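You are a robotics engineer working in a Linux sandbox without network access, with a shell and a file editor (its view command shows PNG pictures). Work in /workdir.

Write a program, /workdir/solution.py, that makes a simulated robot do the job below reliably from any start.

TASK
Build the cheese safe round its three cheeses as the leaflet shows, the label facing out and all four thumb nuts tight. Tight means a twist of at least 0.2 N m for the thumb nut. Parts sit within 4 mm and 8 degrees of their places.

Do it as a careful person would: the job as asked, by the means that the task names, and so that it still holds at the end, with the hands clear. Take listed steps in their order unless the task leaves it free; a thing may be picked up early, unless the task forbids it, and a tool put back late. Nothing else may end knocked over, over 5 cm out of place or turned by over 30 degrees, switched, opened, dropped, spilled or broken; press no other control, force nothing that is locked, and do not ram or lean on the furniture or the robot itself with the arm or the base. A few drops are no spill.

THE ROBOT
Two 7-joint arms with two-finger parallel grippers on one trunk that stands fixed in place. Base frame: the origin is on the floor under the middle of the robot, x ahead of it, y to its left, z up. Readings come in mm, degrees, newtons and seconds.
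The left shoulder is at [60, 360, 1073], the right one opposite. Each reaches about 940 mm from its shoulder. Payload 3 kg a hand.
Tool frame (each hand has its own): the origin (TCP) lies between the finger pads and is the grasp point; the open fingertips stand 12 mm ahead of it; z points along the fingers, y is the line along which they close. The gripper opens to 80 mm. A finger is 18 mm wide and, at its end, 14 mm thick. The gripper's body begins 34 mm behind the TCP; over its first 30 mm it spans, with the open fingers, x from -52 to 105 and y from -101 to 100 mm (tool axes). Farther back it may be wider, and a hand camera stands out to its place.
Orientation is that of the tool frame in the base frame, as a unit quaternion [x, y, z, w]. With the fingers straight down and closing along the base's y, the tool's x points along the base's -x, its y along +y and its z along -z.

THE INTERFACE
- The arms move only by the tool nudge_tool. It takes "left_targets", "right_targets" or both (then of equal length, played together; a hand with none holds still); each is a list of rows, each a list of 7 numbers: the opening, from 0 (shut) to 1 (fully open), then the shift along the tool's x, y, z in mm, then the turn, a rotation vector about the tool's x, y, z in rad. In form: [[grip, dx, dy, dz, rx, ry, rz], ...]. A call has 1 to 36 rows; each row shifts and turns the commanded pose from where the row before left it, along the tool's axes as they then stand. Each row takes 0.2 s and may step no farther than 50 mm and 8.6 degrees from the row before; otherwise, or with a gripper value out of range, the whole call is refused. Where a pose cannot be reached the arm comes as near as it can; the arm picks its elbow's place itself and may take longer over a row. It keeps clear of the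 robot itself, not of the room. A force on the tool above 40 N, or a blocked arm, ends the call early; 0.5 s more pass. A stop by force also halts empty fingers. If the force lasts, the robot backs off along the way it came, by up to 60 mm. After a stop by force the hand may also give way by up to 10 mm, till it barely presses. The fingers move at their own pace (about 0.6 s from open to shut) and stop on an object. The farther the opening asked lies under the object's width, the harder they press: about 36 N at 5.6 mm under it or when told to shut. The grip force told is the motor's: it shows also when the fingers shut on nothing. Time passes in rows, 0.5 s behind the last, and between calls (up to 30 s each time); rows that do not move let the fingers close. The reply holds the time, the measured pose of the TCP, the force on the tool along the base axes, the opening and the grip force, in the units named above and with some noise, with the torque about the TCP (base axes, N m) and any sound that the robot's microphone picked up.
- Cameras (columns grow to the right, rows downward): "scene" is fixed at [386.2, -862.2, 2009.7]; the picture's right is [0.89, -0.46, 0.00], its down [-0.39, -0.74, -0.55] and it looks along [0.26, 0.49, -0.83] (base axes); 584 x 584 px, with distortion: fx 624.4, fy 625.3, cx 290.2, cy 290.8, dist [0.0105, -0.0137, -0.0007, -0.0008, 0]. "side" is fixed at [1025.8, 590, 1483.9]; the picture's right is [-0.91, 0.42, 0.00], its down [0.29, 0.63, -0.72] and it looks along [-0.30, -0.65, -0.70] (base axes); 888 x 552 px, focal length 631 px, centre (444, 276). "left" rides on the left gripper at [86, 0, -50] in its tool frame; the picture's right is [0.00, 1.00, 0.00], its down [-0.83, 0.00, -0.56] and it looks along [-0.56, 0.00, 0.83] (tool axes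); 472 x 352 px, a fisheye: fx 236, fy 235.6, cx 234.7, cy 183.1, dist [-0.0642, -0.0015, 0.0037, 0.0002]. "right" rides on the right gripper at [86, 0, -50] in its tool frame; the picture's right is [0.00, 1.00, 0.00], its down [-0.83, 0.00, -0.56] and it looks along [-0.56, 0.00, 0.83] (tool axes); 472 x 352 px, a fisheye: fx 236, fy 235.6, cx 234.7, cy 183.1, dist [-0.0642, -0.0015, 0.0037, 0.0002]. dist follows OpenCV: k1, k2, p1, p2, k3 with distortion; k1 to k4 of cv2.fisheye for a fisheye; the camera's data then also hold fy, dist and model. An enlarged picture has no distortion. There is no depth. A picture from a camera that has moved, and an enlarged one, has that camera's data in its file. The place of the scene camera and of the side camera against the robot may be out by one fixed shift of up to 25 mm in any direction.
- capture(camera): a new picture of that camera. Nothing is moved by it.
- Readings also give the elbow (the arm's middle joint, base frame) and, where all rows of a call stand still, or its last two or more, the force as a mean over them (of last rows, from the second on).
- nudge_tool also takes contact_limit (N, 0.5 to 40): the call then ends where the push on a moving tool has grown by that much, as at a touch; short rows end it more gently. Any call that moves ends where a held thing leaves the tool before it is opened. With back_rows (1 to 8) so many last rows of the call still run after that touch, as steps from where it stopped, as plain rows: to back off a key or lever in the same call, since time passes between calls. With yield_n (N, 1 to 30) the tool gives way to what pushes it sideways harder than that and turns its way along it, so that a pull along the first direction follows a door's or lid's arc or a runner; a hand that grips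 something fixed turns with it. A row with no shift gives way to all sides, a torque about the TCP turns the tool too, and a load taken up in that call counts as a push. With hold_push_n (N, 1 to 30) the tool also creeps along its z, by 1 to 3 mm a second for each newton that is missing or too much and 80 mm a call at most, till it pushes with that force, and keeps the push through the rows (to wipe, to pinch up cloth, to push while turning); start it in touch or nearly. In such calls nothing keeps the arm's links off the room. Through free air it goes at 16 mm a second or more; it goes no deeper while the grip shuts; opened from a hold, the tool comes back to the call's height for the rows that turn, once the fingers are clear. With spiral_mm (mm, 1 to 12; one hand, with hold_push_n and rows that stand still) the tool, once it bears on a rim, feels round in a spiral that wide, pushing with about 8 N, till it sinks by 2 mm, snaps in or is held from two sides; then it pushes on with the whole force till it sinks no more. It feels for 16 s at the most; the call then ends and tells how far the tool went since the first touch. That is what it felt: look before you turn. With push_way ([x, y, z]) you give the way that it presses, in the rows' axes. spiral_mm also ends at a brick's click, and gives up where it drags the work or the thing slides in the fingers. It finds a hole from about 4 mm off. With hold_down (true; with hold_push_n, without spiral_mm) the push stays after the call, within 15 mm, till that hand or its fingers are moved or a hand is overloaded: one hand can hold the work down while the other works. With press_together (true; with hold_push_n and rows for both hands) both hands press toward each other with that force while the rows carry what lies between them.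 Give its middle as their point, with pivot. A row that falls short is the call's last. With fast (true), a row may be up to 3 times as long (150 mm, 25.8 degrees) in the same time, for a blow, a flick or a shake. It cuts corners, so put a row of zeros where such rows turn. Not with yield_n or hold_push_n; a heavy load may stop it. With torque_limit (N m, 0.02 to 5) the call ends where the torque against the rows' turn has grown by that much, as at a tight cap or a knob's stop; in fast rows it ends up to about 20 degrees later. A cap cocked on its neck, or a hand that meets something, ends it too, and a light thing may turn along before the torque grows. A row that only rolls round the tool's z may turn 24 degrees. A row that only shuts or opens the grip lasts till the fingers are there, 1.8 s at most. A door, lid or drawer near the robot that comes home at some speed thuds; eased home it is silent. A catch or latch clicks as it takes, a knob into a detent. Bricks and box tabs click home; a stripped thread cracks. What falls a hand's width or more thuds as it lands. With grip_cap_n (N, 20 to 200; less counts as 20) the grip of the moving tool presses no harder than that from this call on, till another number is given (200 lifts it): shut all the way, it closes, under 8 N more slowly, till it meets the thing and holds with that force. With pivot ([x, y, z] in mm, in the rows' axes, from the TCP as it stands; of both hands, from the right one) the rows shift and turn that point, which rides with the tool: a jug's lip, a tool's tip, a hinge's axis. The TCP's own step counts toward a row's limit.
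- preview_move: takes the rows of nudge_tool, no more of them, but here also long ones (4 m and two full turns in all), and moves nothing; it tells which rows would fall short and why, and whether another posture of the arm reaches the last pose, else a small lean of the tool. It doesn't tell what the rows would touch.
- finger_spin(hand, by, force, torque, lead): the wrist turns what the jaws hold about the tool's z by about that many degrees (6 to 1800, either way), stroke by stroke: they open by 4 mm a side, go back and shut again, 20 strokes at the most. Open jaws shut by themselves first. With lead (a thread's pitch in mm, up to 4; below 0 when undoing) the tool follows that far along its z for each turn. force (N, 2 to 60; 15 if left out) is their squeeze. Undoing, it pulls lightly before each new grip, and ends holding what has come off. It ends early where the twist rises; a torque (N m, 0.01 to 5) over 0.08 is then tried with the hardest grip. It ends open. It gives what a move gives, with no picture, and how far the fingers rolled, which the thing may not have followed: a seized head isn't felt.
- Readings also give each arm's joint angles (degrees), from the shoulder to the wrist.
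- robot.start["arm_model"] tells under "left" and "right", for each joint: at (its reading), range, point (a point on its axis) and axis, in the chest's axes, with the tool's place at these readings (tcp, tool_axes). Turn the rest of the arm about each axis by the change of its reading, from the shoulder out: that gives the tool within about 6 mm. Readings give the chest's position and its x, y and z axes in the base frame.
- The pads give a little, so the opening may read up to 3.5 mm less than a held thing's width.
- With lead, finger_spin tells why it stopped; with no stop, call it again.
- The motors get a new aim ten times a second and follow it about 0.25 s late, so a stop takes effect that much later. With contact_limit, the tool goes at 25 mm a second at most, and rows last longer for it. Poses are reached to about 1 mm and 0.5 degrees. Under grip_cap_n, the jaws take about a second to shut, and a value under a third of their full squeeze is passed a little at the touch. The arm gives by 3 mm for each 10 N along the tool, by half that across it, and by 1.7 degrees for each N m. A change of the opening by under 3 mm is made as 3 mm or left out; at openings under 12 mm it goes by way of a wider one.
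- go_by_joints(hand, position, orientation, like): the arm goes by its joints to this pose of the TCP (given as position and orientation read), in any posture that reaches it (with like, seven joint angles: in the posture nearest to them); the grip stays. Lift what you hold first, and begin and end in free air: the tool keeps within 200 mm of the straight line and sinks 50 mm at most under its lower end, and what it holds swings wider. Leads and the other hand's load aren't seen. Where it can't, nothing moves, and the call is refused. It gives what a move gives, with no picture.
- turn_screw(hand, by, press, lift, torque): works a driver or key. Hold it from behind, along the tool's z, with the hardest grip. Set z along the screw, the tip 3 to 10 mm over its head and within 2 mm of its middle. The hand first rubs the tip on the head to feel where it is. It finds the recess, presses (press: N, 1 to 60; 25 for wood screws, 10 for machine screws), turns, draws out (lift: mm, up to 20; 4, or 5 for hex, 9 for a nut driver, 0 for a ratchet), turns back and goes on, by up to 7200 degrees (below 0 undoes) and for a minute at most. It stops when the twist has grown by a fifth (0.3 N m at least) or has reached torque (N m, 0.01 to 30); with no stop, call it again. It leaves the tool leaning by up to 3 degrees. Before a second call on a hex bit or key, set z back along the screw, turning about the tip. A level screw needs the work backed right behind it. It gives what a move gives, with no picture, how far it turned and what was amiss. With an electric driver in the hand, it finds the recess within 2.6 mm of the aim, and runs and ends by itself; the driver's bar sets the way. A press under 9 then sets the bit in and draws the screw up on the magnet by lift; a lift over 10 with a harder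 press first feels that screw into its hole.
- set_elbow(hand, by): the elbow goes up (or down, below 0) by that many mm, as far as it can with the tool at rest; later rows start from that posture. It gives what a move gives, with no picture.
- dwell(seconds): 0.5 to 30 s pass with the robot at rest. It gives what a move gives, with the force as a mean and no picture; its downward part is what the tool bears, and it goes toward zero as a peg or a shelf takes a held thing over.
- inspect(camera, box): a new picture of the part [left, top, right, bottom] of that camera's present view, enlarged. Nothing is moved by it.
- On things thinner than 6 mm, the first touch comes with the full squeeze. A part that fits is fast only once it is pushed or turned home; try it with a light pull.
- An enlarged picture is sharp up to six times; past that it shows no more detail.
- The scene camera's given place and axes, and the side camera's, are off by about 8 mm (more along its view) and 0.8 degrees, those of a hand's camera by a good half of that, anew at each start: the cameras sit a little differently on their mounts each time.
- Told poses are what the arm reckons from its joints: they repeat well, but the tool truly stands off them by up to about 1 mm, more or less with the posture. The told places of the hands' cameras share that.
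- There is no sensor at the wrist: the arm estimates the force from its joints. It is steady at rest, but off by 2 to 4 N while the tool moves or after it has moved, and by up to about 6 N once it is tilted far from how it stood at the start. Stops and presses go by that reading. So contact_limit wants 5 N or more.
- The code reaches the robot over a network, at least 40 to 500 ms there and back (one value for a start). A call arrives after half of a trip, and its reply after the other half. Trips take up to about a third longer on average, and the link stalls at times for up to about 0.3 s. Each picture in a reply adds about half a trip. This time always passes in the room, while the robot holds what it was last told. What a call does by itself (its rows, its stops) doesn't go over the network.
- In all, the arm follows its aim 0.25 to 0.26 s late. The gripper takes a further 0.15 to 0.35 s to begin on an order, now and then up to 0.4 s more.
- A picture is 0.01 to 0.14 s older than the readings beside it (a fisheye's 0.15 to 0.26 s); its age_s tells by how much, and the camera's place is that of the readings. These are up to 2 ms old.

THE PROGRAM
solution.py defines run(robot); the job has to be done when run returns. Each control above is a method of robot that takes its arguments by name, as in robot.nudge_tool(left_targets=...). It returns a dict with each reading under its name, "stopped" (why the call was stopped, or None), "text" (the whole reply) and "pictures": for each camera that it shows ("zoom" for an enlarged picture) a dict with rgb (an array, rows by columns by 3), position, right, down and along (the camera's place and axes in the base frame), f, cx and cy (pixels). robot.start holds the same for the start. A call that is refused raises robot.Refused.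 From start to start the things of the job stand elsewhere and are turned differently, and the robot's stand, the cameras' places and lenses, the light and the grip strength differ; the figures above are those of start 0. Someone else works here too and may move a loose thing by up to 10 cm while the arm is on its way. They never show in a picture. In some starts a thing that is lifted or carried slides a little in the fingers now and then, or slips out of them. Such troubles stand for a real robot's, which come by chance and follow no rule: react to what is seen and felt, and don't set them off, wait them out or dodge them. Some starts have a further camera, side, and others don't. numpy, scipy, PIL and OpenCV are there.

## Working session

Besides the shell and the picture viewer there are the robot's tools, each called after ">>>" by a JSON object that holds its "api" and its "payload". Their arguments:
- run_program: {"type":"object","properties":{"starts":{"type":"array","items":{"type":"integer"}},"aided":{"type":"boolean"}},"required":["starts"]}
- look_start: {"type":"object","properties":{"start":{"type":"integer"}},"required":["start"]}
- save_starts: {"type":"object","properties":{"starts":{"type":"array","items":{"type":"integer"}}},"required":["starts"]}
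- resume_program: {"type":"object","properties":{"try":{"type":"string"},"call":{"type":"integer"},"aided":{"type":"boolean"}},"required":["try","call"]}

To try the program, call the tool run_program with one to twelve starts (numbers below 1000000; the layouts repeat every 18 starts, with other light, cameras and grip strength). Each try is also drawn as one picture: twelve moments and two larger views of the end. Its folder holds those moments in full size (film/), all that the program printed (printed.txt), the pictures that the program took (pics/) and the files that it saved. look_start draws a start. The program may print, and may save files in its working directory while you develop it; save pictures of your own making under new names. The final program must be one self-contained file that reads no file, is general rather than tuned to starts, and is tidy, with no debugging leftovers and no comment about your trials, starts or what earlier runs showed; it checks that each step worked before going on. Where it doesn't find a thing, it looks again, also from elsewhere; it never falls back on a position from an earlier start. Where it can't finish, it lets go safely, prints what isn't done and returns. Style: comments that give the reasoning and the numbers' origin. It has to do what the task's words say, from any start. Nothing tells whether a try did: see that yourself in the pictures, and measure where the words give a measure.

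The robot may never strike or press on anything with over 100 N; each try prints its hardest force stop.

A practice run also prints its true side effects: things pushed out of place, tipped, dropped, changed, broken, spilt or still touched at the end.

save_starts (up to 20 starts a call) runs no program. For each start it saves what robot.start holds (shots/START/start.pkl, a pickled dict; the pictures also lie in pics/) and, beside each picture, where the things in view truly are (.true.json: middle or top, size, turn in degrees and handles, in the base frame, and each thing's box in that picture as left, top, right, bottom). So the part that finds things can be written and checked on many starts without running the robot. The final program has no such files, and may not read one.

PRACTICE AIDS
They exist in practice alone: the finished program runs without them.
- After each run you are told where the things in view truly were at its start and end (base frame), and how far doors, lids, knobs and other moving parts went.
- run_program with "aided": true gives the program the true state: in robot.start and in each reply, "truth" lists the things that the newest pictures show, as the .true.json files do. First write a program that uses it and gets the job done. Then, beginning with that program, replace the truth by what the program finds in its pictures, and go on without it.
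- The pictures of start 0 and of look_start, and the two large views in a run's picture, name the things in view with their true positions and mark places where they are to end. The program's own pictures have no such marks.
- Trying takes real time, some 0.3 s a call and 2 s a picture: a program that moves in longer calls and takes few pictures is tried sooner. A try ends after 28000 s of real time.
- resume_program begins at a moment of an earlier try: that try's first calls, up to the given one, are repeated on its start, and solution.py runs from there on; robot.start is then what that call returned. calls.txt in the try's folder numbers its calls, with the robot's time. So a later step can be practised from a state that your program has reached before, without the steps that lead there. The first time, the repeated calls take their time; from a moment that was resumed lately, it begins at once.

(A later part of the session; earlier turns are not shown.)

```bash
cd /workdir; sed -n 471,922p dev/builder.py
```

```text
            if see_base:
                self.check_base(arm)
            distance, angle = gap(before, self.tool_for(arm, self.base.pose @ seat, height))
            if distance < 3 and angle < 2:
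                return

    def lower(self, goal):
        """Slide the held part down its guides. A stop may be no more than a rub, so it gets three tries."""
        arm = self.right
        for _ in range(3):
            if self.feel(arm, goal) < 2.5:
                return
            self.lift(arm, 3)
        raise Mishap(f"the {arm.held.kind} sticks on its way down")

    def ease_in(self, target, above, below, may_swing):
        """Lower the held part from `above` to `below` mm over the target. Where it lands on a rim
        instead, the hand feels that or the part swings in the fingers: try again a little to the side.
        Returns the target as it was met."""
        arm = self.right
        for sidestep in SIDESTEPS:
            aim = target @ shift(*sidestep)
            self.move({arm: [self.tool_for(arm, aim, above)]}, settle=1)
            touched, hold = self.feel(arm, self.tool_for(arm, aim, below), 6.0, 1.5) > 4, arm.held.pose
            swung = may_swing and not touched and self.check_hold(arm, SWUNG) > 1.5
            arm.held.pose = hold
            if not touched and not swung:
                return aim
            self.lift(arm, above - below + 8 if may_swing else 3)
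            if may_swing:
                self.check_hold(arm)
        raise Mishap(f"the {arm.held.kind} doesn't go in")

    def see_seated(self, part, seat, viewpoint):
        """See that the part has stayed in its seat; from a second side, if in doubt.
        Along the line of sight a picture is good to about 1.5 mm."""
        arm = self.right
        for pose in (viewpoint, raised(viewpoint, 110) @ turn("z", 50 * np.sign(arm.twist(viewpoint)))):
            if gap(arm.aim, pose)[0] > 1:
                self.travel(arm, arm.within_reach(pose))
            part.pose = self.base.pose @ seat
            seen = self.look(arm, part, sigma=STANDING_ROUND if part.shape.is_round else SEATED)
            distance, angle = gap(part.pose, self.base.pose @ seat)
            if seen and distance < 3.5 and angle < 5:
                return
            if part.kind != "roof":     # which hides the base
                self.check_base(arm)
        raise Mishap(f"the {part.kind} doesn't sit right")

    def release(self, seat):
        arm, part = self.right, self.right.held
        self.let_go(arm)
        self.see_seated(part, seat, arm.aim)
        part.seat = seat

    # -- step 2: the rack

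    def fit_rack(self):
        arm, rack = self.right, self.all_of("rack")[0]
        if arm.held and self.rack_seat(arm.grip, 8) is None:
            self.put_down(arm, rack.home)       # the base has been moved
        if not arm.held:
            self.fetch_base()
            rack.pose = nearest_turn(rack.pose, yaw_of(self.base.pose), 180)
        grips = [grip for grip in rack_grips() if self.rack_seat(grip, 15) is not None]
        for grip in grips:
            grip.drawback = abs(yaw_of(self.rack_seat(grip, 15))) / 10     # it is turned round only if need be
        self.fetch("rack", grips)
        seat = self.rack_seat(arm.grip, 8)
        self.bring_over(seat, ROD_TOP)
        self.move({arm: [self.tool_for(arm, self.base.pose @ seat, 19)]}, step=25, settle=1)
        self.check_hold(arm)
        self.check_base(arm)
        self.ease_in(self.base.pose @ seat, 9, -1, may_swing=True)
        self.release(seat)

    def slide_to_work(self):
        arm, rack = self.right, self.all_of("rack")[0]

        def spare_reach(carried):
            return np.min([arm.spare_reach(carried((*rod, ROD_TOP + POST_HEIGHT))) for rod in RODS], 0)

        def goal_cost(carried, yaws):
            spare = spare_reach(carried)
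            return np.where(spare > 25, 4 * np.abs(wrap(yaws + 90)) + 3 * np.maximum(80 - spare, 0), np.inf)

        grip = self.take(arm, rack, rack_grips())
        if not grip:
            self.drag(self.base, reach_goal(arm, rack_grips()))
            raise Mishap("the rack's bar was out of reach")
        self.leave(arm)
        self.follow(rack)
        self.slide_base(Grip(rack.seat @ grip.pose, grip.width, grip.depth), goal_cost)
        self.let_go(arm)
        self.lift(arm, 100)
        self.check_base(arm)
        if spare_reach(partial(apply, self.base.pose)) < 15:
            raise Mishap("the base hasn't come along")

    # -- step 3: the cheeses

    def set_cheese(self, kind):
        """Each keeps the turn that it had on the slate, as far as the rods leave the hand room for that."""
        arm = self.right
        self.fetch(kind, cheese_grips(kind))
        cloud = self.cloud()

        def cost(seat):
            tool = self.tool_for(arm, self.base.pose @ seat)
            cramped = clearance(tool, arm.grip.opening, cloud) < 1.5 or not arm.reaches(tool)
            return abs(yaw_of(seat)) + 1000 * cramped

        seat = min((placed(CHEESES[kind], 0, FLOOR + SLAT_TOP, yaw) for yaw in range(-180, 180, 15)), key=cost)
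        self.bring_over(seat, 20)
        self.move({arm: [self.tool_for(arm, self.base.pose @ seat, 5)]})
        self.feel(arm, self.tool_for(arm, self.base.pose @ seat, -0.5), 6.0, 1.5)
        self.release(seat)

    def check_cheeses(self):
        """Look at those that have been set; one that has been pushed loses its seat and is set again."""
        arm = self.right
        for cheese in self.all_of(*CHEESES):
            if cheese.seat is not None:
                seat, cheese.seat = cheese.seat, None
                self.see_seated(cheese, seat, self.lookout(arm, self.base.pose @ tool_pose(seat[0, 3], 0, 110, 0)))
                cheese.seat = seat
            elif cheese.home is not None:
                self.set_cheese(cheese.kind)

    # -- step 4: the posts

    def set_post(self, rod):
        arm, seat, mouth = self.right, placed(*rod, FLOOR, POST_YAWS[rod]), ROD_TOP - FLOOR
        self.fetch("post", [grip for grip in post_grips() if abs(arm.twist(self.base.pose @ seat @ grip.pose)) < 135])
        self.travel(arm, self.against_table(arm, self.tool_for(arm, self.base.pose @ seat, mouth + 28)))
        self.check_hold(arm)
        self.bring_over(seat, mouth + 14, see_hold=False)
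        target = self.ease_in(self.base.pose @ seat, mouth + 3, mouth - 6, may_swing=False)
        self.lower(self.tool_for(arm, target, 12))
        self.stir_in(self.base.pose @ seat)
        self.release(seat)

    def stir_in(self, target):
        """The socket has less play than the rod, so the post often lands on its rim, 6 mm high. Lightly
        pressed, and swung round its top by a degree, its foot goes round the rod until it drops in."""
        arm = self.right
        for press in (0.6, 1.0, 0.3, 1.4, 0.6, 1.0):
            if self.feel(arm, self.tool_for(arm, target, -1.5), 6.0, 1.5) < 4:
                return
            pressed = self.tool_for(arm, target, self.pose_of(arm.held)[2, 3] - target[2, 3] - press)
            swings = [turn("z", way) @ turn("y", 1.0) @ turn("z", -way) for way in range(0, 540, 45)]
            self.move({arm: [pressed @ swing for swing in swings] + [pressed]})
        raise Mishap("the post doesn't go into its socket")

    # -- steps 5 and 6: the panels

    def hand_over_pose(self, yaw):
        """The left hand's, with the panel turned like this and low over the barest place that both arms reach."""
        left, panel, cloud = self.left, self.left.held, self.cloud()
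        room = room_map(cloud, ROOM)
        tools = [self.tool_for(left, placed(*spot, TABLE + 10, yaw)) for spot in lattice((680, -160), (780, -40), 20)]
        tools.sort(key=lambda tool: -room(apply(tool @ panel.pose, panel.shape.skin)).min())
        for height, tool in product(range(0, 200, 5), tools):
            tool = raised(tool, height)
            if (left.reaches(tool, 25) and not left.misses_at(raised(tool, 20)) and clearance(tool, left.grip.opening, cloud, panel) > 8
                    and clearance(tool @ shift(z=-left.grip.hover), left.grip.opening, cloud) > 12):
                return tool
        raise Failure("there is no room to hand the panel over")

    def hand_over(self, panel):
        """The left hand holds the panel out, far end to the right, just over the table;
        the right one looks at its face and at its end, and takes it by the top rail."""
        left, right = self.left, self.right
        end = -np.sign(left.grip.pose[0, 3])
        grip = rail_grip(panel, end)
        pose = self.hand_over_pose(-90 * end)
        if left.aim[2, 1] > 0.7:
            self.travel(left, tool_pose(*FROM_LEVEL))
        self.travel(left, raised(pose, 20))
        if self.feel(left, pose, step=4.0):     # it has sagged
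            self.lift(left, 6)
        self.leave(left)
        try:
            above = panel.pose @ grip.pose @ shift(z=-grip.hover)
            views = []
            for pose in (above @ shift(65, 25, -30) @ turn("z", 65), above):
                self.travel(right, pose, grip.opening, make_room=False)
                views.append(self.enlarged(right, apply(panel.pose, panel.shape.skin), 10))
            if fit(views, {panel: HELD_OUT}, self.in_room(), 16, FROM_AFAR)[panel] < 0.4:
                raise Mishap(f"the {panel.kind} can't be made out in the left hand")
            if panel.kind == "labelled panel":
                self.label_side = label_side(views[0], panel)
            self.reach_round(right, panel, grip)
            self.close_on(right, panel, grip)
        except Mishap:
            panel.pose, panel.hand, left.held = inverse(left.pose) @ panel.pose, left.name, panel
            raise
        self.let_go(left)

    def take_panel(self, panel):
        """Returns whether a hand has a grip on it. Only the left one comes in level, with its y up and as for edge_goal."""
        def is_handy(arm, grip):
            tool = panel.pose @ grip.pose
            return tool[2, 2] < -0.4 or (arm is self.left and tool[2, 1] > 0.7
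                                         and 80 < yaw_of(tool) < 135 and -60 < tool[1, 3] < 190)

        on_base = self.on_base(panel)
        for arm, grips in ((self.right, [rail_grip(panel, -1), rail_grip(panel, 1)]), (self.left, corner_grips(panel)),
                           (self.right, handy(self.right, panel, rail_makeshifts()))):
            grips = [grip for grip in grips if is_handy(arm, grip)]
            if arm is self.left and (grip := self.best_grip(arm, panel, grips)):
                if (panel.pose @ grip.pose)[2, 1] > 0.7:
                    self.travel(arm, arm.rest)
                    self.take_posture(arm, slack=10)
                    self.travel(arm, self.lookout(arm, tool_pose(*TO_LEVEL)))
                else:
                    self.take_posture(arm, ELBOW_RIGHT, slack=5)
            if self.take(arm, panel, grips):
                panel.shape = SHAPES[panel.kind]
                self.feel(arm, arm.within_reach(raised(arm.aim, 160 if on_base else 32)), limit=10.0)
                return True
        return False

    def fetch_panel(self, kind):
        """Into the right hand: from the stand by way of the left one, or from wherever it has ended up."""
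        panel = min(self.loose(kind), key=lambda part: (part.home is None, np.linalg.norm(part.place - self.left.shoulder)))
        for _ in range(10):
            for arm in self.arms:
                if arm.held and (arm.held is not panel or isinstance(arm.grip, Makeshift)):
                    self.put_down(arm, self.free_spot(arm))
            if self.left.held:
                self.hand_over(panel)
            if self.right.held:
                return panel
            if not self.take_panel(panel):
                if not panel.has_fallen:
                    break
                self.drag(panel, edge_goal(panel, self.surroundings(panel)[1]))
        raise Failure(f"the {kind} can't be taken where it is")

    def check_panel_hold(self):
        """Across the pads by its edges, between them by its end face. Returns that face as it looks now."""
        arm, panel = self.right, self.right.held
        view, before = self.view_of_held(arm), panel.pose
        fit([view], {panel: ACROSS_PADS}, reach=4)
        panel.pose = EndFace(view, panel).measured_pose()
        if panel.pose is None or fit([view], {panel: ACROSS_PADS}, reach=0)[panel] < 0.45:
            panel.pose = before
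            raise Mishap(f"the {panel.kind} doesn't sit in the fingers as it did")
        return EndFace(view, panel)

    def wall(self, rods, seen=False):
        """A frame at the floor of the first rod's groove, level with the posts' tops, with x towards
        the other groove; on request from pictures, as each post has 1 mm of play on its rod."""
        arm = self.right
        tops = [Part("post top", self.base.pose @ placed(*rod, EAVES, POST_YAWS[rod])) for rod in rods]
        for top in tops if seen else ():
            expected, view = top.pose, self.enlarged(arm, apply(top.pose, top.shape.skin), 8)
            if not view or fit([view], {top: IN_SOCKET}, [self.base, arm.held], 4)[top] < 0.7 or gap(expected, top.pose)[0] > 5:
                raise Mishap("a post's top can't be made out")
        near, far = (top.place + GROOVE * max(top.pose[:3, :2].T, key=lambda axis: axis @ (other.place - top.place))
                     for top, other in (tops, tops[::-1]))
        return placed(*near[:2], self.base.place[2] + EAVES, np.degrees(np.arctan2(*(far - near)[1::-1])))

    def tool_at_wall(self, wall, along, depth, rise=0.0, near=0.0, far=0.0):
        """Where the tool has to be for the held panel's lower corner on the camera's side to be `along` from
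        its groove's floor and `depth` deep, the far corner `rise` higher, and the two `near` and `far` aside."""
        panel = self.right.held
        half, end = panel.shape.high[0], np.sign(panel.pose[0, 0])
        lie = turn("z", np.degrees((far - near) / (2 * half))) @ turn("y", -np.degrees(rise / (2 * half)))
        return wall @ shift(along, near, -depth) @ lie @ inverse(panel.pose @ placed(end * half, 0, 0, 90 + 90 * end))

    def enter_grooves(self, rods, aside):
        """Returns the wall's frame and the sidesteps with which both corners went in."""
        arm, misses = self.right, [0, 0]
        while max(misses) < len(GROOVE_STEPS):
            # Right over its slot the panel would hide one of the posts, and the other would hide its foot.
            self.travel(arm, self.tool_at_wall(self.wall(rods), 1, -36, 0, aside, aside))
            face = self.check_panel_hold()
            self.check_base(arm)
            wall, sidesteps = self.wall(rods, seen=True), [GROOVE_STEPS[count] for count in misses]
            along, _, rise = ENTRY[0][1][0]
            self.move({arm: [self.tool_at_wall(wall, along, depth, rise, *sidesteps) for depth in (-36, -4)]}, settle=1)
            for corner, poses in ENTRY:
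                # A corner that lands on a post swings the panel by 2 degrees or more; a rub, by a third of that.
                if any(self.feel(arm, self.tool_at_wall(wall, *pose, *sidesteps), 6.0, 1.5) > 1.5 for pose in poses) \
                        or EndFace(self.view_of_held(arm), arm.held).moved_since(face) > 0.5:
                    misses[corner] += 1
                    break
            else:
                return wall, sidesteps
            self.feel(arm, raised(arm.aim, 50), limit=12.0)
        raise Mishap(f"the {arm.held.kind} doesn't find its grooves")

    def set_panel(self, kind, rods):
        arm, panel = self.right, self.fetch_panel(kind)
        middle = apply(self.base.pose, (*np.mean(rods, 0), DECK))
        outward = (middle - self.base.place) * (1, 1, 0)

        def drawback(rods):
            tool = self.tool_at_wall(self.wall(rods), 0, 0)
            label_inside = kind == "labelled panel" and self.label_side * (tool @ panel.pose)[:3, 1] @ outward < 0
            return abs(arm.twist(tool)) + 1000 * label_inside

        rods = min((rods, rods[::-1]), key=drawback)
        # The panel is measured beside its slot: outside, against the table, where the arm allows that.
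        aside = 45 * np.sign(self.wall(rods)[:3, 1] @ outward)
        if not arm.is_at_ease(self.tool_at_wall(self.wall(rods), 1, -36, 0, aside, aside)):
            aside = -aside
        wall, sidesteps = self.enter_grooves(rods, aside)
        self.lower(self.tool_at_wall(wall, 0.8, EAVES - DECK - 4, 0, *sidesteps))
        if self.feel(arm, self.tool_at_wall(wall, 0.8, EAVES - DECK + 1, 0, *sidesteps), 6.0, 1.5) > 3.5:
            raise Mishap(f"the {kind} doesn't reach the base")
        yaw = yaw_of(inverse(self.base.pose) @ self.pose_of(panel))
        seat = placed(*np.mean(rods, 0), DECK, 90 * round(yaw / 90))
        self.let_go(arm)
        heading = np.degrees(np.arctan2(outward[1], outward[0]))
        faces = [tool_pose(*middle[:2], TABLE + ROD_TOP + 40, heading + turned) for turned in (0, 30, -30, 50, -50)]
        self.see_seated(panel, seat, next(pose for pose in faces if abs(arm.twist(pose)) < 125))
        if kind == "labelled panel":
            self.label_side = label_side(self.enlarged(arm, apply(panel.pose, panel.shape.skin)), panel)
            if self.label_side * panel.pose[:3, 1] @ outward < 0:
                raise Mishap("the label faces inward")
        panel.seat = seat

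    # -- step 7: the roof

    def set_roof(self):
        arm, seat, mouth = self.right, shift(z=EAVES), ROD_TOP - EAVES
        if arm.held or self.on_base(self.all_of("roof")[0]):
            self.put_down(arm, self.fetch("roof", roof_grips()).home)
        # The held roof hides everything, so the rods are looked at first, from where the hand will be.
        self.travel(arm, self.base.pose @ tool_pose(0, 0, ROD_TOP + 90, 0), 80)
        self.check_base(arm)
        self.fetch("roof", roof_grips())
        seat = min((seat, seat @ turn("z", 180)),
                   key=lambda seat: abs(arm.twist(self.tool_for(arm, self.base.pose @ seat))))
        self.bring_over(seat, mouth + 14, see_base=False)
        target = self.ease_in(self.base.pose @ seat, mouth + 4, mouth - 8, may_swing=True)
        self.lower(self.tool_for(arm, target, 4))
        if self.feel(arm, self.tool_for(arm, target, -1.5), 6.0, 1.5) > 4:
            raise Mishap("the roof doesn't reach the posts")
        self.release(seat)

    # -- step 8: the nuts

    def is_on_rod(self, nut, rod):
        x, y, z = apply(inverse(self.base.pose), self.pose_of(nut)[:3, 3])
        return np.hypot(x - rod[0], y - rod[1]) < 8 and EAVES < z < ROD_TOP - 3

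    def find_rod(self, rod):
        """Its tip, from two sides at right angles; the wrist ends wound back for the first stroke."""
        arm, tip = self.right, Part("rod end", self.base.pose @ shift(*rod, ROD_TOP))
        views = []
        for twist in (STROKE / 2 - 90, STROKE / 2):
            self.travel(arm, self.tool_for(arm, placed(*tip.place, arm.easy_yaw(tip.place) + twist), 22))
            views.append(self.enlarged(arm, apply(tip.pose, tip.shape.skin), 10))
        if fit(views, {tip: STANDING_ROUND}, reach=5)[tip] < 0.5:
            raise Mishap("the rod's tip can't be made out")
        return placed(*tip.place, arm.easy_yaw(tip.place) + STROKE / 2)

    def start_nut(self, rod):
        """A nut slides 6 mm onto its rod before the thread takes. Set on the tip up to 2 mm off, it
        centres itself when it is turned under a light push."""
        arm = self.right
        for _ in range(3):
            nut = self.fetch("nut", nut_grips())
            place = apply(self.base.pose, (*rod, ROD_TOP))
            self.bring_over(placed(*rod, ROD_TOP, arm.easy_yaw(place) + STROKE / 2 - 90 - yaw_of(self.base.pose)), 22)
            if abs(nut.place[2] - NUT_HOLD) < 2:
                break
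            # It has slid, and may hang askew: it is set on the roof, between the rod and the handle, and taken anew.
            spot = apply(self.base.pose, (0.55 * rod[0], 0.8 * rod[1], EAVES + ROOF))
            self.put_down(arm, placed(*spot, yaw_of(self.pose_of(nut))))
        else:
            raise Mishap("the nut keeps sliding in the fingers")
        tip = self.find_rod(rod)
        self.move({arm: [self.tool_for(arm, tip, 3)]}, settle=1)
        for way in (1, -1, 1):
            self.feel(arm, raised(arm.aim, tip[2, 3] - 7 - (arm.aim @ nut.pose)[2, 3]), 6.0, 1.2)
            if self.pose_of(nut)[2, 3] < tip[2, 3] - 3.5:
                return nut
            self.play({arm: arm.rows([raised(arm.aim, -1.5)], 1.0) + arm.roll(way * STROKE)})
        raise Mishap("the nut doesn't go onto its rod")

    def stroke(self, nut, shut, degrees=STROKE, step=23.9):
        """Wind the wrist back with open fingers if need be, shut them, and turn the nut, following it down its
        thread. Once it is home the pads slip, at a twist that goes with their squeeze and can't harm the thread."""
        arm, rows = self.right, []
        if arm.twist(arm.aim) - degrees < -STROKE / 2 - 5:
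            arm.opening = 33.0
            upright = tool_pose(*arm.aim[:2, 3], nut.place[2] + NUT_HOLD, yaw_of(arm.aim))
            rows = arm.still(1) + arm.rows([upright], 5.0) + arm.roll(arm.twist(arm.aim) - STROKE / 2)
        arm.opening = shut
        if self.play({arm: rows + arm.still(1)}, grip_cap_n=32) or not arm.pinches(arm.grip):
            raise Mishap("the nut isn't between the fingers")
        lead = min(PITCH * degrees / 360, nut.place[2] - self.base.place[2] - EAVES - ROOF)
        stopped = self.play({arm: arm.rows([raised(arm.aim, -lead)], 1.0) + arm.roll(degrees, step) + arm.still(2)})
        nut.pose = shift(*arm.pose[:2, 3], nut.place[2] - lead)
        if stopped:
            raise Mishap(stopped)

    def felt_twist(self, nut):
        """The twist that the nut holds against a short turn, less the reading with open fingers. Friction in
        the wrist's joints hides a changing part of it, so the best of several tries counts."""
        arm, best = self.right, 0.0
        for _ in range(8):
            self.stroke(nut, 0.0, 6, 2)
            held = arm.moment[2]
            self.set_opening(arm, 33.0)
            best = max(best, held - arm.moment[2])
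            if best >= TIGHT:
                break
        return best

    def set_nut(self, rod):
        arm = self.right
        nut = next((nut for nut in self.loose("nut") if self.is_on_rod(nut, rod)), None)
        if nut is None or not (arm.held or self.take(arm, nut, nut_grips())):
            nut = self.start_nut(rod)
        self.leave(arm)
        # Six turns, or eight strokes, bring it onto the roof. They are made with the lightest grip, the last with a firm one.
        twist = 0.0
        for light_strokes in (8, 2, 2):
            if twist < TIGHT:
                for _ in range(light_strokes):
                    self.stroke(nut, 22.0)
                self.stroke(nut, 0.0, step=12)
                twist = max(twist, self.felt_twist(nut))
        if twist < TIGHT / 2:   # a free nut reads a quarter at most
            raise Mishap("the nut doesn't come tight")
        if twist < TIGHT:
            print(f"A nut has come to its stop, but only {twist:.2f} N m of its twist could be felt.")
        self.let_go(arm)
        self.check_base(arm)
        seat = shift(*rod, EAVES + ROOF)
        self.see_seated(nut, seat, arm.aim)
        nut.seat = seat


def run(robot):
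    builder = Builder(robot)
    steps = builder.steps()
    for number, (name, step) in enumerate(steps):
        try:
            builder.carry_out(step)
        except Exception as error:      # whatever it was, nothing may stay in the hands
            print(f"Giving up at '{name}': {error}. Not done: {', '.join(name for name, _ in steps[number:])}.")
            break
    else:
        print("The cheese safe is built.")
    builder.stand_down()
```

```bash
cd /workdir; cat dev/bench.py
```

```text
# ----------------------------------------------------------------------------
# The bench: what stands where, and moving among it
# ----------------------------------------------------------------------------

class Failure(Exception):
    """The job cannot go on."""


def freedom(part):
    if part.hand:
        return SUNK if part.kind == "nut" else GRIPPED_ROUND if part.shape.is_round else GRIPPED
    return STANDING_ROUND if part.shape.is_round and not part.has_fallen else STANDING


# Stances (x, y, z, yaw) of the left and right hand for a look round the table.
# They are high above everything, and far enough apart in yaw to tell a shift
# of the camera on its hand from a shift of what it sees.
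LOOK_ROUND = [((590, 250, 1080, 180), (610, -260, 1080, 180)),
              ((660, -20, 1020, 180), (740, -330, 1010, 110)),
              ((720, 90, 1010, 90), (680, -480, 1010, 180)),
              ((720, 330, 1010, 110), (760, -330, 1010, 270))]

# Joint angles at the arms' rest, from the arm model. With the elbow upright, fingers that point forwards and down
# come in line with the forearm, where the wrist flips and runs into its ends; with the elbow to the right they stay 15 degrees off it.
UPRIGHT = [-15, 12, 0, 113, 0, 55, -15]
ELBOW_RIGHT = [80, 47, -90, 107, 50, 79, -45]


class Grip:
    """A way to hold a part: the tool's pose in the part's frame, the part's width there, and how far the
    fingertips go down beside it. The hand looks from `hover` mm back; the open fingers have `margin` to each side."""

    def __init__(self, pose, width, depth, hover=45.0, drawback=0.0, settled=None, shut=0.0, margin=6.5):
        self.pose, self.width, self.depth, self.hover, self.drawback = pose, width, depth, hover, drawback
        self.opening, self.shut = width + 2 * margin, shut
        self.settled = pose if settled is None else settled     # once the pads have lined the part up


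class Bench(Rig):
    def __init__(self, robot):
        super().__init__(robot)
        self.parts = []
        self.lost = []          # those of them that have to be searched for

    def all_of(self, *kinds):
        return [part for part in self.parts if part.kind in kinds]

    @property
    def base(self):
        return self.all_of("base")[0]

    def built(self):
        return [part for part in self.parts if part.seat is not None]

    def pose_of(self, part):
        return getattr(self, part.hand).pose @ part.pose if part.hand else part.pose

    def in_room(self, arm=None):
        """The parts that stand free, and the one that this arm holds."""
        return [part for part in self.parts if part.hand in (None, arm and arm.name)]

    def cloud(self, without=()):
        """Points on all that stands free; the one on the floor is there for an empty table."""
        return np.vstack([np.zeros(3)] + [apply(p.pose, p.shape.skin) for p in self.in_room() if p not in without])

    def follow(self, leader):
        """The base and what is built on it go together: where one of them is tells where all are."""
        pose = self.base.pose if leader.seat is None else leader.pose @ inverse(leader.seat)
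        self.base.pose = placed(*pose[:3, 3], yaw_of(pose))
        for part in self.built():
            part.pose = self.base.pose @ part.seat

    def look(self, arm, part, sigma=None, least=0.45):
        """Enlarge a part and fit its pose. Returns whether it is there; if not, its pose stays as it was."""
        view, before = self.enlarged(arm, apply(part.pose, part.shape.skin), 10), part.pose
        if tilt_of(before) < 1:
            part.pose = placed(*part.place, yaw_of(before))
        if view and fit([view], {part: freedom(part) if sigma is None else sigma}, self.in_room(arm))[part] > least:
            return True
        part.pose = before
        return False

    # -- moving

    def way(self, arm, goal, cloud):
        """Straight there if that is clear, but a load only for a short way. Else a load
        is kept low, and an empty hand goes up, across and down, no higher than need be."""
        distance, angle = gap(arm.pose, goal)
        short = not arm.held or np.linalg.norm(goal[:2, 3] - arm.pose[:2, 3]) < 60
        if distance < 15 and angle < 10 or short and is_clear(arm, [arm.aim, goal], cloud):
            return [goal]
        if arm.held:
            route = arm.route([arm.aim, *carry_route(arm, goal, cloud)], 29)
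            return [arm.within_reach(pose) for pose in route[1:-1]] + [goal]
        for height in max(arm.aim[2, 3], goal[2, 3]) + np.arange(0, 330, 15):
            up, down = arm.climb(arm.aim, height), arm.climb(goal, height)[::-1]
            if height > 1130 or is_clear(arm, [up[-1], down[0]], cloud):
                break
        return up[1:] + down

    def travel(self, arm, goal, opening=None, make_room=True):
        """Go there past whatever stands between, while the other arm gets out of the way."""
        if opening is not None:
            arm.opening = opening
        arm.bound_for = goal
        goals, other = {arm: goal}, self.left if arm is self.right else self.right
        if make_room and not other.held and gap(other.pose, other.rest)[0] > 20:
            goals[other] = other.rest
        cloud = self.cloud()
        self.move({mover: self.checked_way(mover, aim, cloud) for mover, aim in goals.items()}, settle=1)

    def checked_way(self, arm, goal, cloud):
        """With a tilted hand, a way can run the wrist into its ends. Then the fingers turn down half way; or the
        arm changes over by its joints, so high that its load may sink by 50 mm and still clear the rods."""
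        poses = self.way(arm, goal, cloud)
        if max(arm.aim[2, 2], goal[2, 2]) < -np.cos(np.radians(15)) or self.can_follow(arm, poses):
            return poses
        for height, twist in product((960, 1060), (0, 60, -60)):
            up, down = arm.climb(arm.aim, height), arm.climb(goal, height)[::-1]
            place = (up[-1] + down[0])[:3, 3] / 2
            half_way = arm.within_reach(tool_pose(*place, arm.easy_yaw(place) + twist), 20)
            if is_clear(arm, [up[-1], half_way, down[0]], cloud) and self.can_follow(arm, [*up, half_way, *down]):
                return [*up, half_way, *down]
        for height in (1110, 1030):
            if self.can_follow(arm, arm.climb(arm.aim, height)):
                self.move({arm: arm.climb(arm.aim, height)})
                self.go_by_joints(arm, [arm.climb(goal, over)[-1] for over in (1110, 1080, 1140)], UPRIGHT)
                break
        poses = self.way(arm, goal, cloud)
        if not self.can_follow(arm, poses):
            raise Mishap(f"the {arm.name} arm finds no way")
        return poses

    def feel(self, arm, goal, limit=7.0, step=5.0):
        """Go slowly to the goal and stop at a touch. Returns how far before the goal that came, 0 if none did.
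        The stop comes 0.25 s late, which adds about 4 N for each mm of a step: short steps where a touch is likely."""
        stopped = self.play({arm: arm.rows([goal], step) + arm.still(1)}, contact_limit=limit)
        if stopped and "as much as was asked" not in stopped:
            raise Mishap(stopped)
        return gap(arm.pose, goal)[0] if stopped else 0.0

    def take_posture(self, arm, posture=UPRIGHT, slack=45):
        """Passing near the upright, the upper arm winds up bit by bit, which swings the elbow to one side."""
        has_flipped = arm.joints[5] < 0
        if (abs(arm.joints[2] - posture[2]) > slack or has_flipped) and not arm.held:
            self.travel(arm, arm.rest, make_room=False)
            self.go_by_joints(arm, [arm.within_reach(raised(arm.rest, height)) for height in (40, 70, 10)], posture)

    def set_opening(self, arm, opening):
        arm.opening = opening
        self.play({arm: arm.still(1)})

    # -- taking and leaving

    def rate_grips(self, arm, part, grips):
        """The cost of the best grip, and that grip or None. It has most room for the
        fingers and least turn of the wrist, and hasn't gone wrong before."""
        cloud, best, least = self.cloud([part]), None, np.inf
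        for grip in grips:
            tool = part.pose @ grip.pose
            way_in = [tool @ shift(z=-back) for back in np.linspace(grip.hover, 0, 3)]
            if (grip.drawback < least and arm.reaches(tool) and arm.reaches(way_in[0], 2)
                    and table_clearance(tool, grip.opening) > 1):
                room = min(clearance(pose, grip.opening, cloud) for pose in way_in)
                cost = grip.drawback + 40 / max(room, 0.1) + abs(arm.twist(tool)) / 90 + 3 * arm.misses_at(way_in[0]) ** 2
                if room > 1.5 and cost < least:
                    best, least = grip, cost
        return least, best

    def best_grip(self, arm, part, grips):
        return self.rate_grips(arm, part, grips)[1]

    def approach(self, arm, part, grips):
        """Look at the part from just before it, again if it isn't quite where it was; then
        bring the open fingers round it. Returns the grip, or None if this arm has none."""
        for _ in range(5):
            grip, before = self.best_grip(arm, part, grips), part.pose
            if grip is None:
                return None
            self.travel(arm, part.pose @ grip.pose @ shift(z=-grip.hover), grip.opening)
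            # A toppled panel shows only its edge from here; the search has seen it better.
            if not (part.kind in PANELS and part.has_fallen or self.look(arm, part)):
                self.lost.append(part)
                raise Mishap(f"the {part.kind} isn't where it was")
            if gap(before, part.pose)[0] < 8 and self.best_grip(arm, part, [grip]):
                self.reach_round(arm, part, grip)
                return grip
        raise Mishap(f"the {part.kind} can't be made out from close by")

    def reach_round(self, arm, part, grip):
        goal = part.pose @ grip.pose
        self.move({arm: [goal @ shift(z=-grip.depth - 5)]})
        if self.feel(arm, goal) > 2.5:
            self.move({arm: [goal @ shift(z=-grip.hover)]})
            raise Mishap(f"the fingers met something on their way round the {part.kind}")

    def close_on(self, arm, part, grip):
        """Shut the fingers and check by their opening that the part is between them."""
        self.set_opening(arm, grip.shut)
        if not arm.pinches(grip):
            width = arm.width
            self.set_opening(arm, grip.opening)
            self.move({arm: [arm.pose @ shift(z=-grip.hover)]})
            raise Mishap(f"the fingers stopped at {width:.0f} mm, not on the {part.kind}")
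        # The pads line the part up across them; along them it stays where it was.
        off = to_step(inverse(arm.pose) @ part.pose @ grip.pose) * (1, 0, 1, 0, 1, 0)
        part.pose, part.hand = from_step(off) @ inverse(grip.settled), arm.name
        arm.held, arm.grip = part, grip

    def take(self, arm, part, grips):
        """Returns the grip, or None if this arm has none."""
        if part.home is None:
            part.home = part.pose
        try:
            grip = self.approach(arm, part, grips)
            if grip:
                self.close_on(arm, part, grip)
        except Mishap:
            if part.has_fallen:     # it may lie otherwise than it seemed to
                self.lost.append(part)
            raise
        return grip

    def leave(self, arm):
        """From now on the held part counts as standing where it is."""
        part, arm.held = arm.held, None
        part.pose, part.hand = arm.pose @ part.pose, None

    def let_go(self, arm):
        if arm.held:
            self.leave(arm)
        self.set_opening(arm, arm.grip.opening)
        self.move({arm: [arm.within_reach(arm.aim @ shift(z=-arm.grip.hover))]}, settle=1)

    def lift(self, arm, height):
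        self.move({arm: [arm.within_reach(raised(arm.aim, height))]}, step=20)

    def tool_for(self, arm, pose, height=0.0):
        """Where the tool has to be for the held part to be this high over a pose."""
        return raised(pose, height) @ inverse(arm.held.pose)

    def put_down(self, arm, pose):
        """Set the held part down and see where it has come to rest."""
        part = arm.held
        self.travel(arm, self.tool_for(arm, pose, 20))
        with suppress(Mishap):      # if it can't be made out in the fingers, it goes all the way by feel
            self.check_hold(arm)
            self.move({arm: [self.tool_for(arm, pose, 5)]})
        self.feel(arm, self.tool_for(arm, pose, -0.7), step=2.0)
        self.let_go(arm)
        part.pose = part.home = pose
        if tilt_of(pose) > 1 or part.shape is not SHAPES[part.kind] or not self.look(arm, part):
            self.lost.append(part)
            self.find_lost()

    def view_of_held(self, arm):
        return self.enlarged(arm, apply(self.pose_of(arm.held), arm.held.shape.skin), 16)

    def check_hold(self, arm, sigma=None):
        """See how the part sits in the fingers now. Returns by how many degrees it has swung."""
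        part, before = arm.held, arm.held.pose
        if fit_held(self.view_of_held(arm), part, freedom(part) if sigma is None else sigma, self.in_room(arm)) < 0.45:
            part.pose = before
            raise Mishap(f"the {part.kind} doesn't sit in the fingers as it did")
        return gap(before, part.pose)[1]

    def against_table(self, arm, tool):
        """A pose near this one, and on the way to it, with bare table under the held part and behind
        its foot: wood doesn't show against wood. The lines of sight lean by 27 degrees."""
        room, offsets = room_map(self.cloud(), TABLE_AREA), lattice((-200, -200, 0), (260, 400, 0), 20)
        backdrop, places = apply(tool, lattice((-140, -30, 0), (0, 30, 0), 20)), tool[:3, 3] + offsets
        cost = (1.5 * np.linalg.norm(offsets, axis=1) + 0.5 * np.linalg.norm((places - arm.pose[:3, 3])[:, :2], axis=1)
                + 4 * (110 - room(places)).clip(0))
        return next((frame(offset) @ tool for offset in offsets[np.argsort(cost)]
                     if room(backdrop + offset).min() > 18 and arm.is_at_ease(frame(offset) @ tool)), tool)

    def best_lie(self, arm):
        """How the held part can be set down with the fingers closing level and the hand off the table: as nearly
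        upright as can be. A round part rolls to rest from any lean; a tall one has to settle upright, or else lie."""
        part = arm.held
        steady = np.degrees(np.arctan2(0.7 * part.shape.high[1], part.shape.middle[2]))
        attitudes = [tool_pose(0, 0, 0, 0, tilt) @ frame(axes=part.pose[:3, :3]) for tilt in sorted(range(-77, 78), key=abs)]
        for attitude in sorted(attitudes, key=lambda attitude: tilt_of(attitude) // 2.5):
            lean = tilt_of(attitude)
            lie = part.shape.resting(attitude if lean > 2.5 else np.eye(4))
            if ((part.shape.is_round or lean < max(steady, 2.5) or abs(lean - 90) < 2.5)
                    and table_clearance(self.tool_for(arm, shift(800, 0, TABLE) @ lie), arm.grip.opening) > 1):
                return lie
        raise Failure(f"the {part.kind} can't be set down as it is held")

    def free_spots(self, arm, keep_clear):
        """Poses for the held part, on the table or the slate, the roomiest first. The right arm reaches them too, unless
        the part only has to keep clear of something. One that is going to lie is stood up best with its top to the right."""
        def awkwardness(pose):
            tool = self.tool_for(arm, pose)
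            return abs(arm.twist(tool)) + 10 * arm.want_of_bend(tool) + 300 * pose[1, 2] * (tilt_of(pose) > 45)

        part, lie, cloud = arm.held, self.best_lie(arm), self.cloud()
        things, slate = np.vstack([cloud, keep_clear]), self.all_of("slate")[0]
        on_table = lattice((600, -300, TABLE), (800, 300, TABLE), 10)
        on_slate = apply(slate.pose, lattice((-90, 0, SLATE_TOP), (90, 0, SLATE_TOP), 10))
        room = np.r_[room_map(things, ROOM)(on_table).clip(0, 90),
                     room_map(things[things[:, 2] > TABLE + SLATE_TOP + 2], ROOM)(on_slate).clip(0, 75) - 25]
        spots = np.vstack([on_table, on_slate])
        too_far = self.right.spare_reach(spots + 15 * UP) < 15
        merit = (np.minimum(room, spots[:, 0] - 570) - 20 * too_far
                 - np.linalg.norm(spots - self.pose_of(part)[:3, 3], axis=1) / 30)
        for spot, is_too_far in zip(spots[np.argsort(-merit)], too_far[np.argsort(-merit)]):
            if arm.spare_reach(spot + 15 * UP) > 15 and (len(keep_clear) or not is_too_far):
                for pose in sorted((placed(*spot, yaw) @ lie for yaw in range(0, 360, 30)), key=awkwardness):
                    tool = self.tool_for(arm, pose, 9)
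                    way = [raised(tool, 15), *(tool @ shift(z=-back) for back in np.linspace(0, arm.grip.hover, 4))]
                    if not arm.misses_at(tool) and clearance(tool, arm.grip.opening, cloud, part) > 8 and all(
                            arm.reaches(each, 12) and arm.want_of_bend(each) < 15 and clearance(each, 80, cloud) > 8
                            for each in way):
                        yield pose

    def free_spot(self, arm, keep_clear=np.zeros((0, 3))):
        spots = list(islice(self.free_spots(arm, keep_clear), 12))
        if not spots:
            raise Failure(f"there is no room to put the {arm.held.kind} down")
        return next((spot for spot in spots if self.can_follow(arm, [self.tool_for(arm, spot)])), spots[0])

    # -- things that are not where they were

    def lookout(self, arm, pose):
        """A place to look from, as far over this pose as need be; an empty hand opens wide, so that it hides least."""
        if not arm.held:
            arm.opening = 80.0
        cloud = self.cloud()
        for height in range(60 if arm.held else 0, 300, 20):
            stand = arm.within_reach(raised(pose, height), 20)
            if clearance(stand, arm.span, cloud, arm.held) > 15:
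                break
        return stand

    def views_round(self, part, close):
        """Three pictures by the nearer arm: enlarged ones from close by, yet over all loose parts, or wide ones."""
        place = part.middle
        arm = min(self.arms, key=lambda arm: np.linalg.norm(place - arm.shoulder))
        self.take_posture(arm)
        height, views = max(place[2], TABLE + 25) + 130 if close else 1010, []
        for twist in np.array([100, 0, -100]) * (1 if arm.twist(arm.aim) > 0 else -1):
            self.travel(arm, self.lookout(arm, tool_pose(*place[:2], height, arm.easy_yaw(place) + twist) @ shift(50)))
            views.append(self.enlarged(arm, apply(part.pose, part.shape.skin), 25) if close else self.picture(arm))
        return [view for view in views if view]

    def look_from(self, stances):
        cloud = self.cloud()
        self.move({arm: self.way(arm, self.lookout(arm, tool_pose(*stance)), cloud)
                   for arm, stance in zip(self.arms, stances)}, settle=2)
        return [self.picture(arm) for arm in self.arms]

    def search(self, part):
        """Look round the part's last place, then over the whole table, and check each likely place from close by.
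        Chance alone gives a support of up to 0.5, so a find under 0.62 is taken only if there is no better one."""
        gone = [self.base, *self.built()] if part is self.base or part.seat is not None else []
        others = [other for other in self.in_room() if other not in gone + self.lost]
        cargo, best, most = self.built() if part is self.base else [], None, 0.5
        for attempt in range(4):
            if attempt % 2:
                stances = np.add(LOOK_ROUND, np.array([-4, 20, 0, 10]) * (attempt - 1))
                views, area = [view for pair in stances for view in self.look_from(pair)], TABLE_AREA
            else:
                views, area = self.views_round(part, close=False), (part.middle[:2] - 170, part.middle[:2] + 170)
            for guess in islice(likely_places(part, views, area, others, cargo), 3):
                close = self.views_round(guess, close=True)
                found, support = make_out(guess, close, others, cargo)
                if support > most:
                    best, most = (found.shape, oriented(found, part.pose, close)), support
                if support > 0.62:
                    break
            if most > 0.62 or best and attempt:
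                part.shape, part.pose = best
                return self.follow(part)
        raise Failure(f"the {part.kind} is not to be found")

    def find_lost(self):
        while self.lost:
            self.search(self.lost[0])
            self.lost = [part for part in self.lost if part is not self.lost[0]]

    def withdraw(self, arm, least=0):
        """Rise gently, by `least` mm or more, until the hand and its load are clear of everything."""
        def room(pose):
            return min(clearance(pose, arm.span, cloud, arm.held), table_clearance(pose, arm.span, arm.held) + 5)

        cloud = self.cloud(self.lost)
        height = next((height for height in range(least, 200, 5) if room(raised(arm.aim, height)) >= 12), 200)
        for _ in range(3):
            if height >= 3:
                height = self.feel(arm, arm.within_reach(raised(arm.aim, height)), limit=12.0)

    def get_clear(self):
        """After a mishap: open the empty hands, note what has left the fingers, and rise off the work."""
        self.play({arm: arm.still(2) for arm in self.arms})
        for arm in self.arms:
            is_open = arm.squeeze <= 2
            if arm.held and not arm.pinches(arm.grip):
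                self.lost.append(arm.held)
                self.leave(arm)
                is_open = False
            if arm.held or is_open:
                self.withdraw(arm)
            else:
                self.set_opening(arm, arm.grip.opening)
                self.withdraw(arm, int(arm.grip.hover))

    def stand_down(self):
        """Put back whatever is still held, by feel, and take the hands away."""
        with suppress(Mishap, self.robot.Refused):
            self.get_clear()
        for arm in self.arms:
            with suppress(Mishap, Failure, self.robot.Refused):
                if arm.held:
                    spot = arm.held.home
                    tool = self.tool_for(arm, spot)
                    if not arm.reaches(tool) or table_clearance(tool, arm.grip.opening) < 1:
                        spot = self.free_spot(arm)
                    self.travel(arm, self.tool_for(arm, spot, 35), make_room=False)
                    self.feel(arm, self.tool_for(arm, spot, -10), step=2.0)
                    self.let_go(arm)
                self.travel(arm, arm.rest, make_room=False)
```

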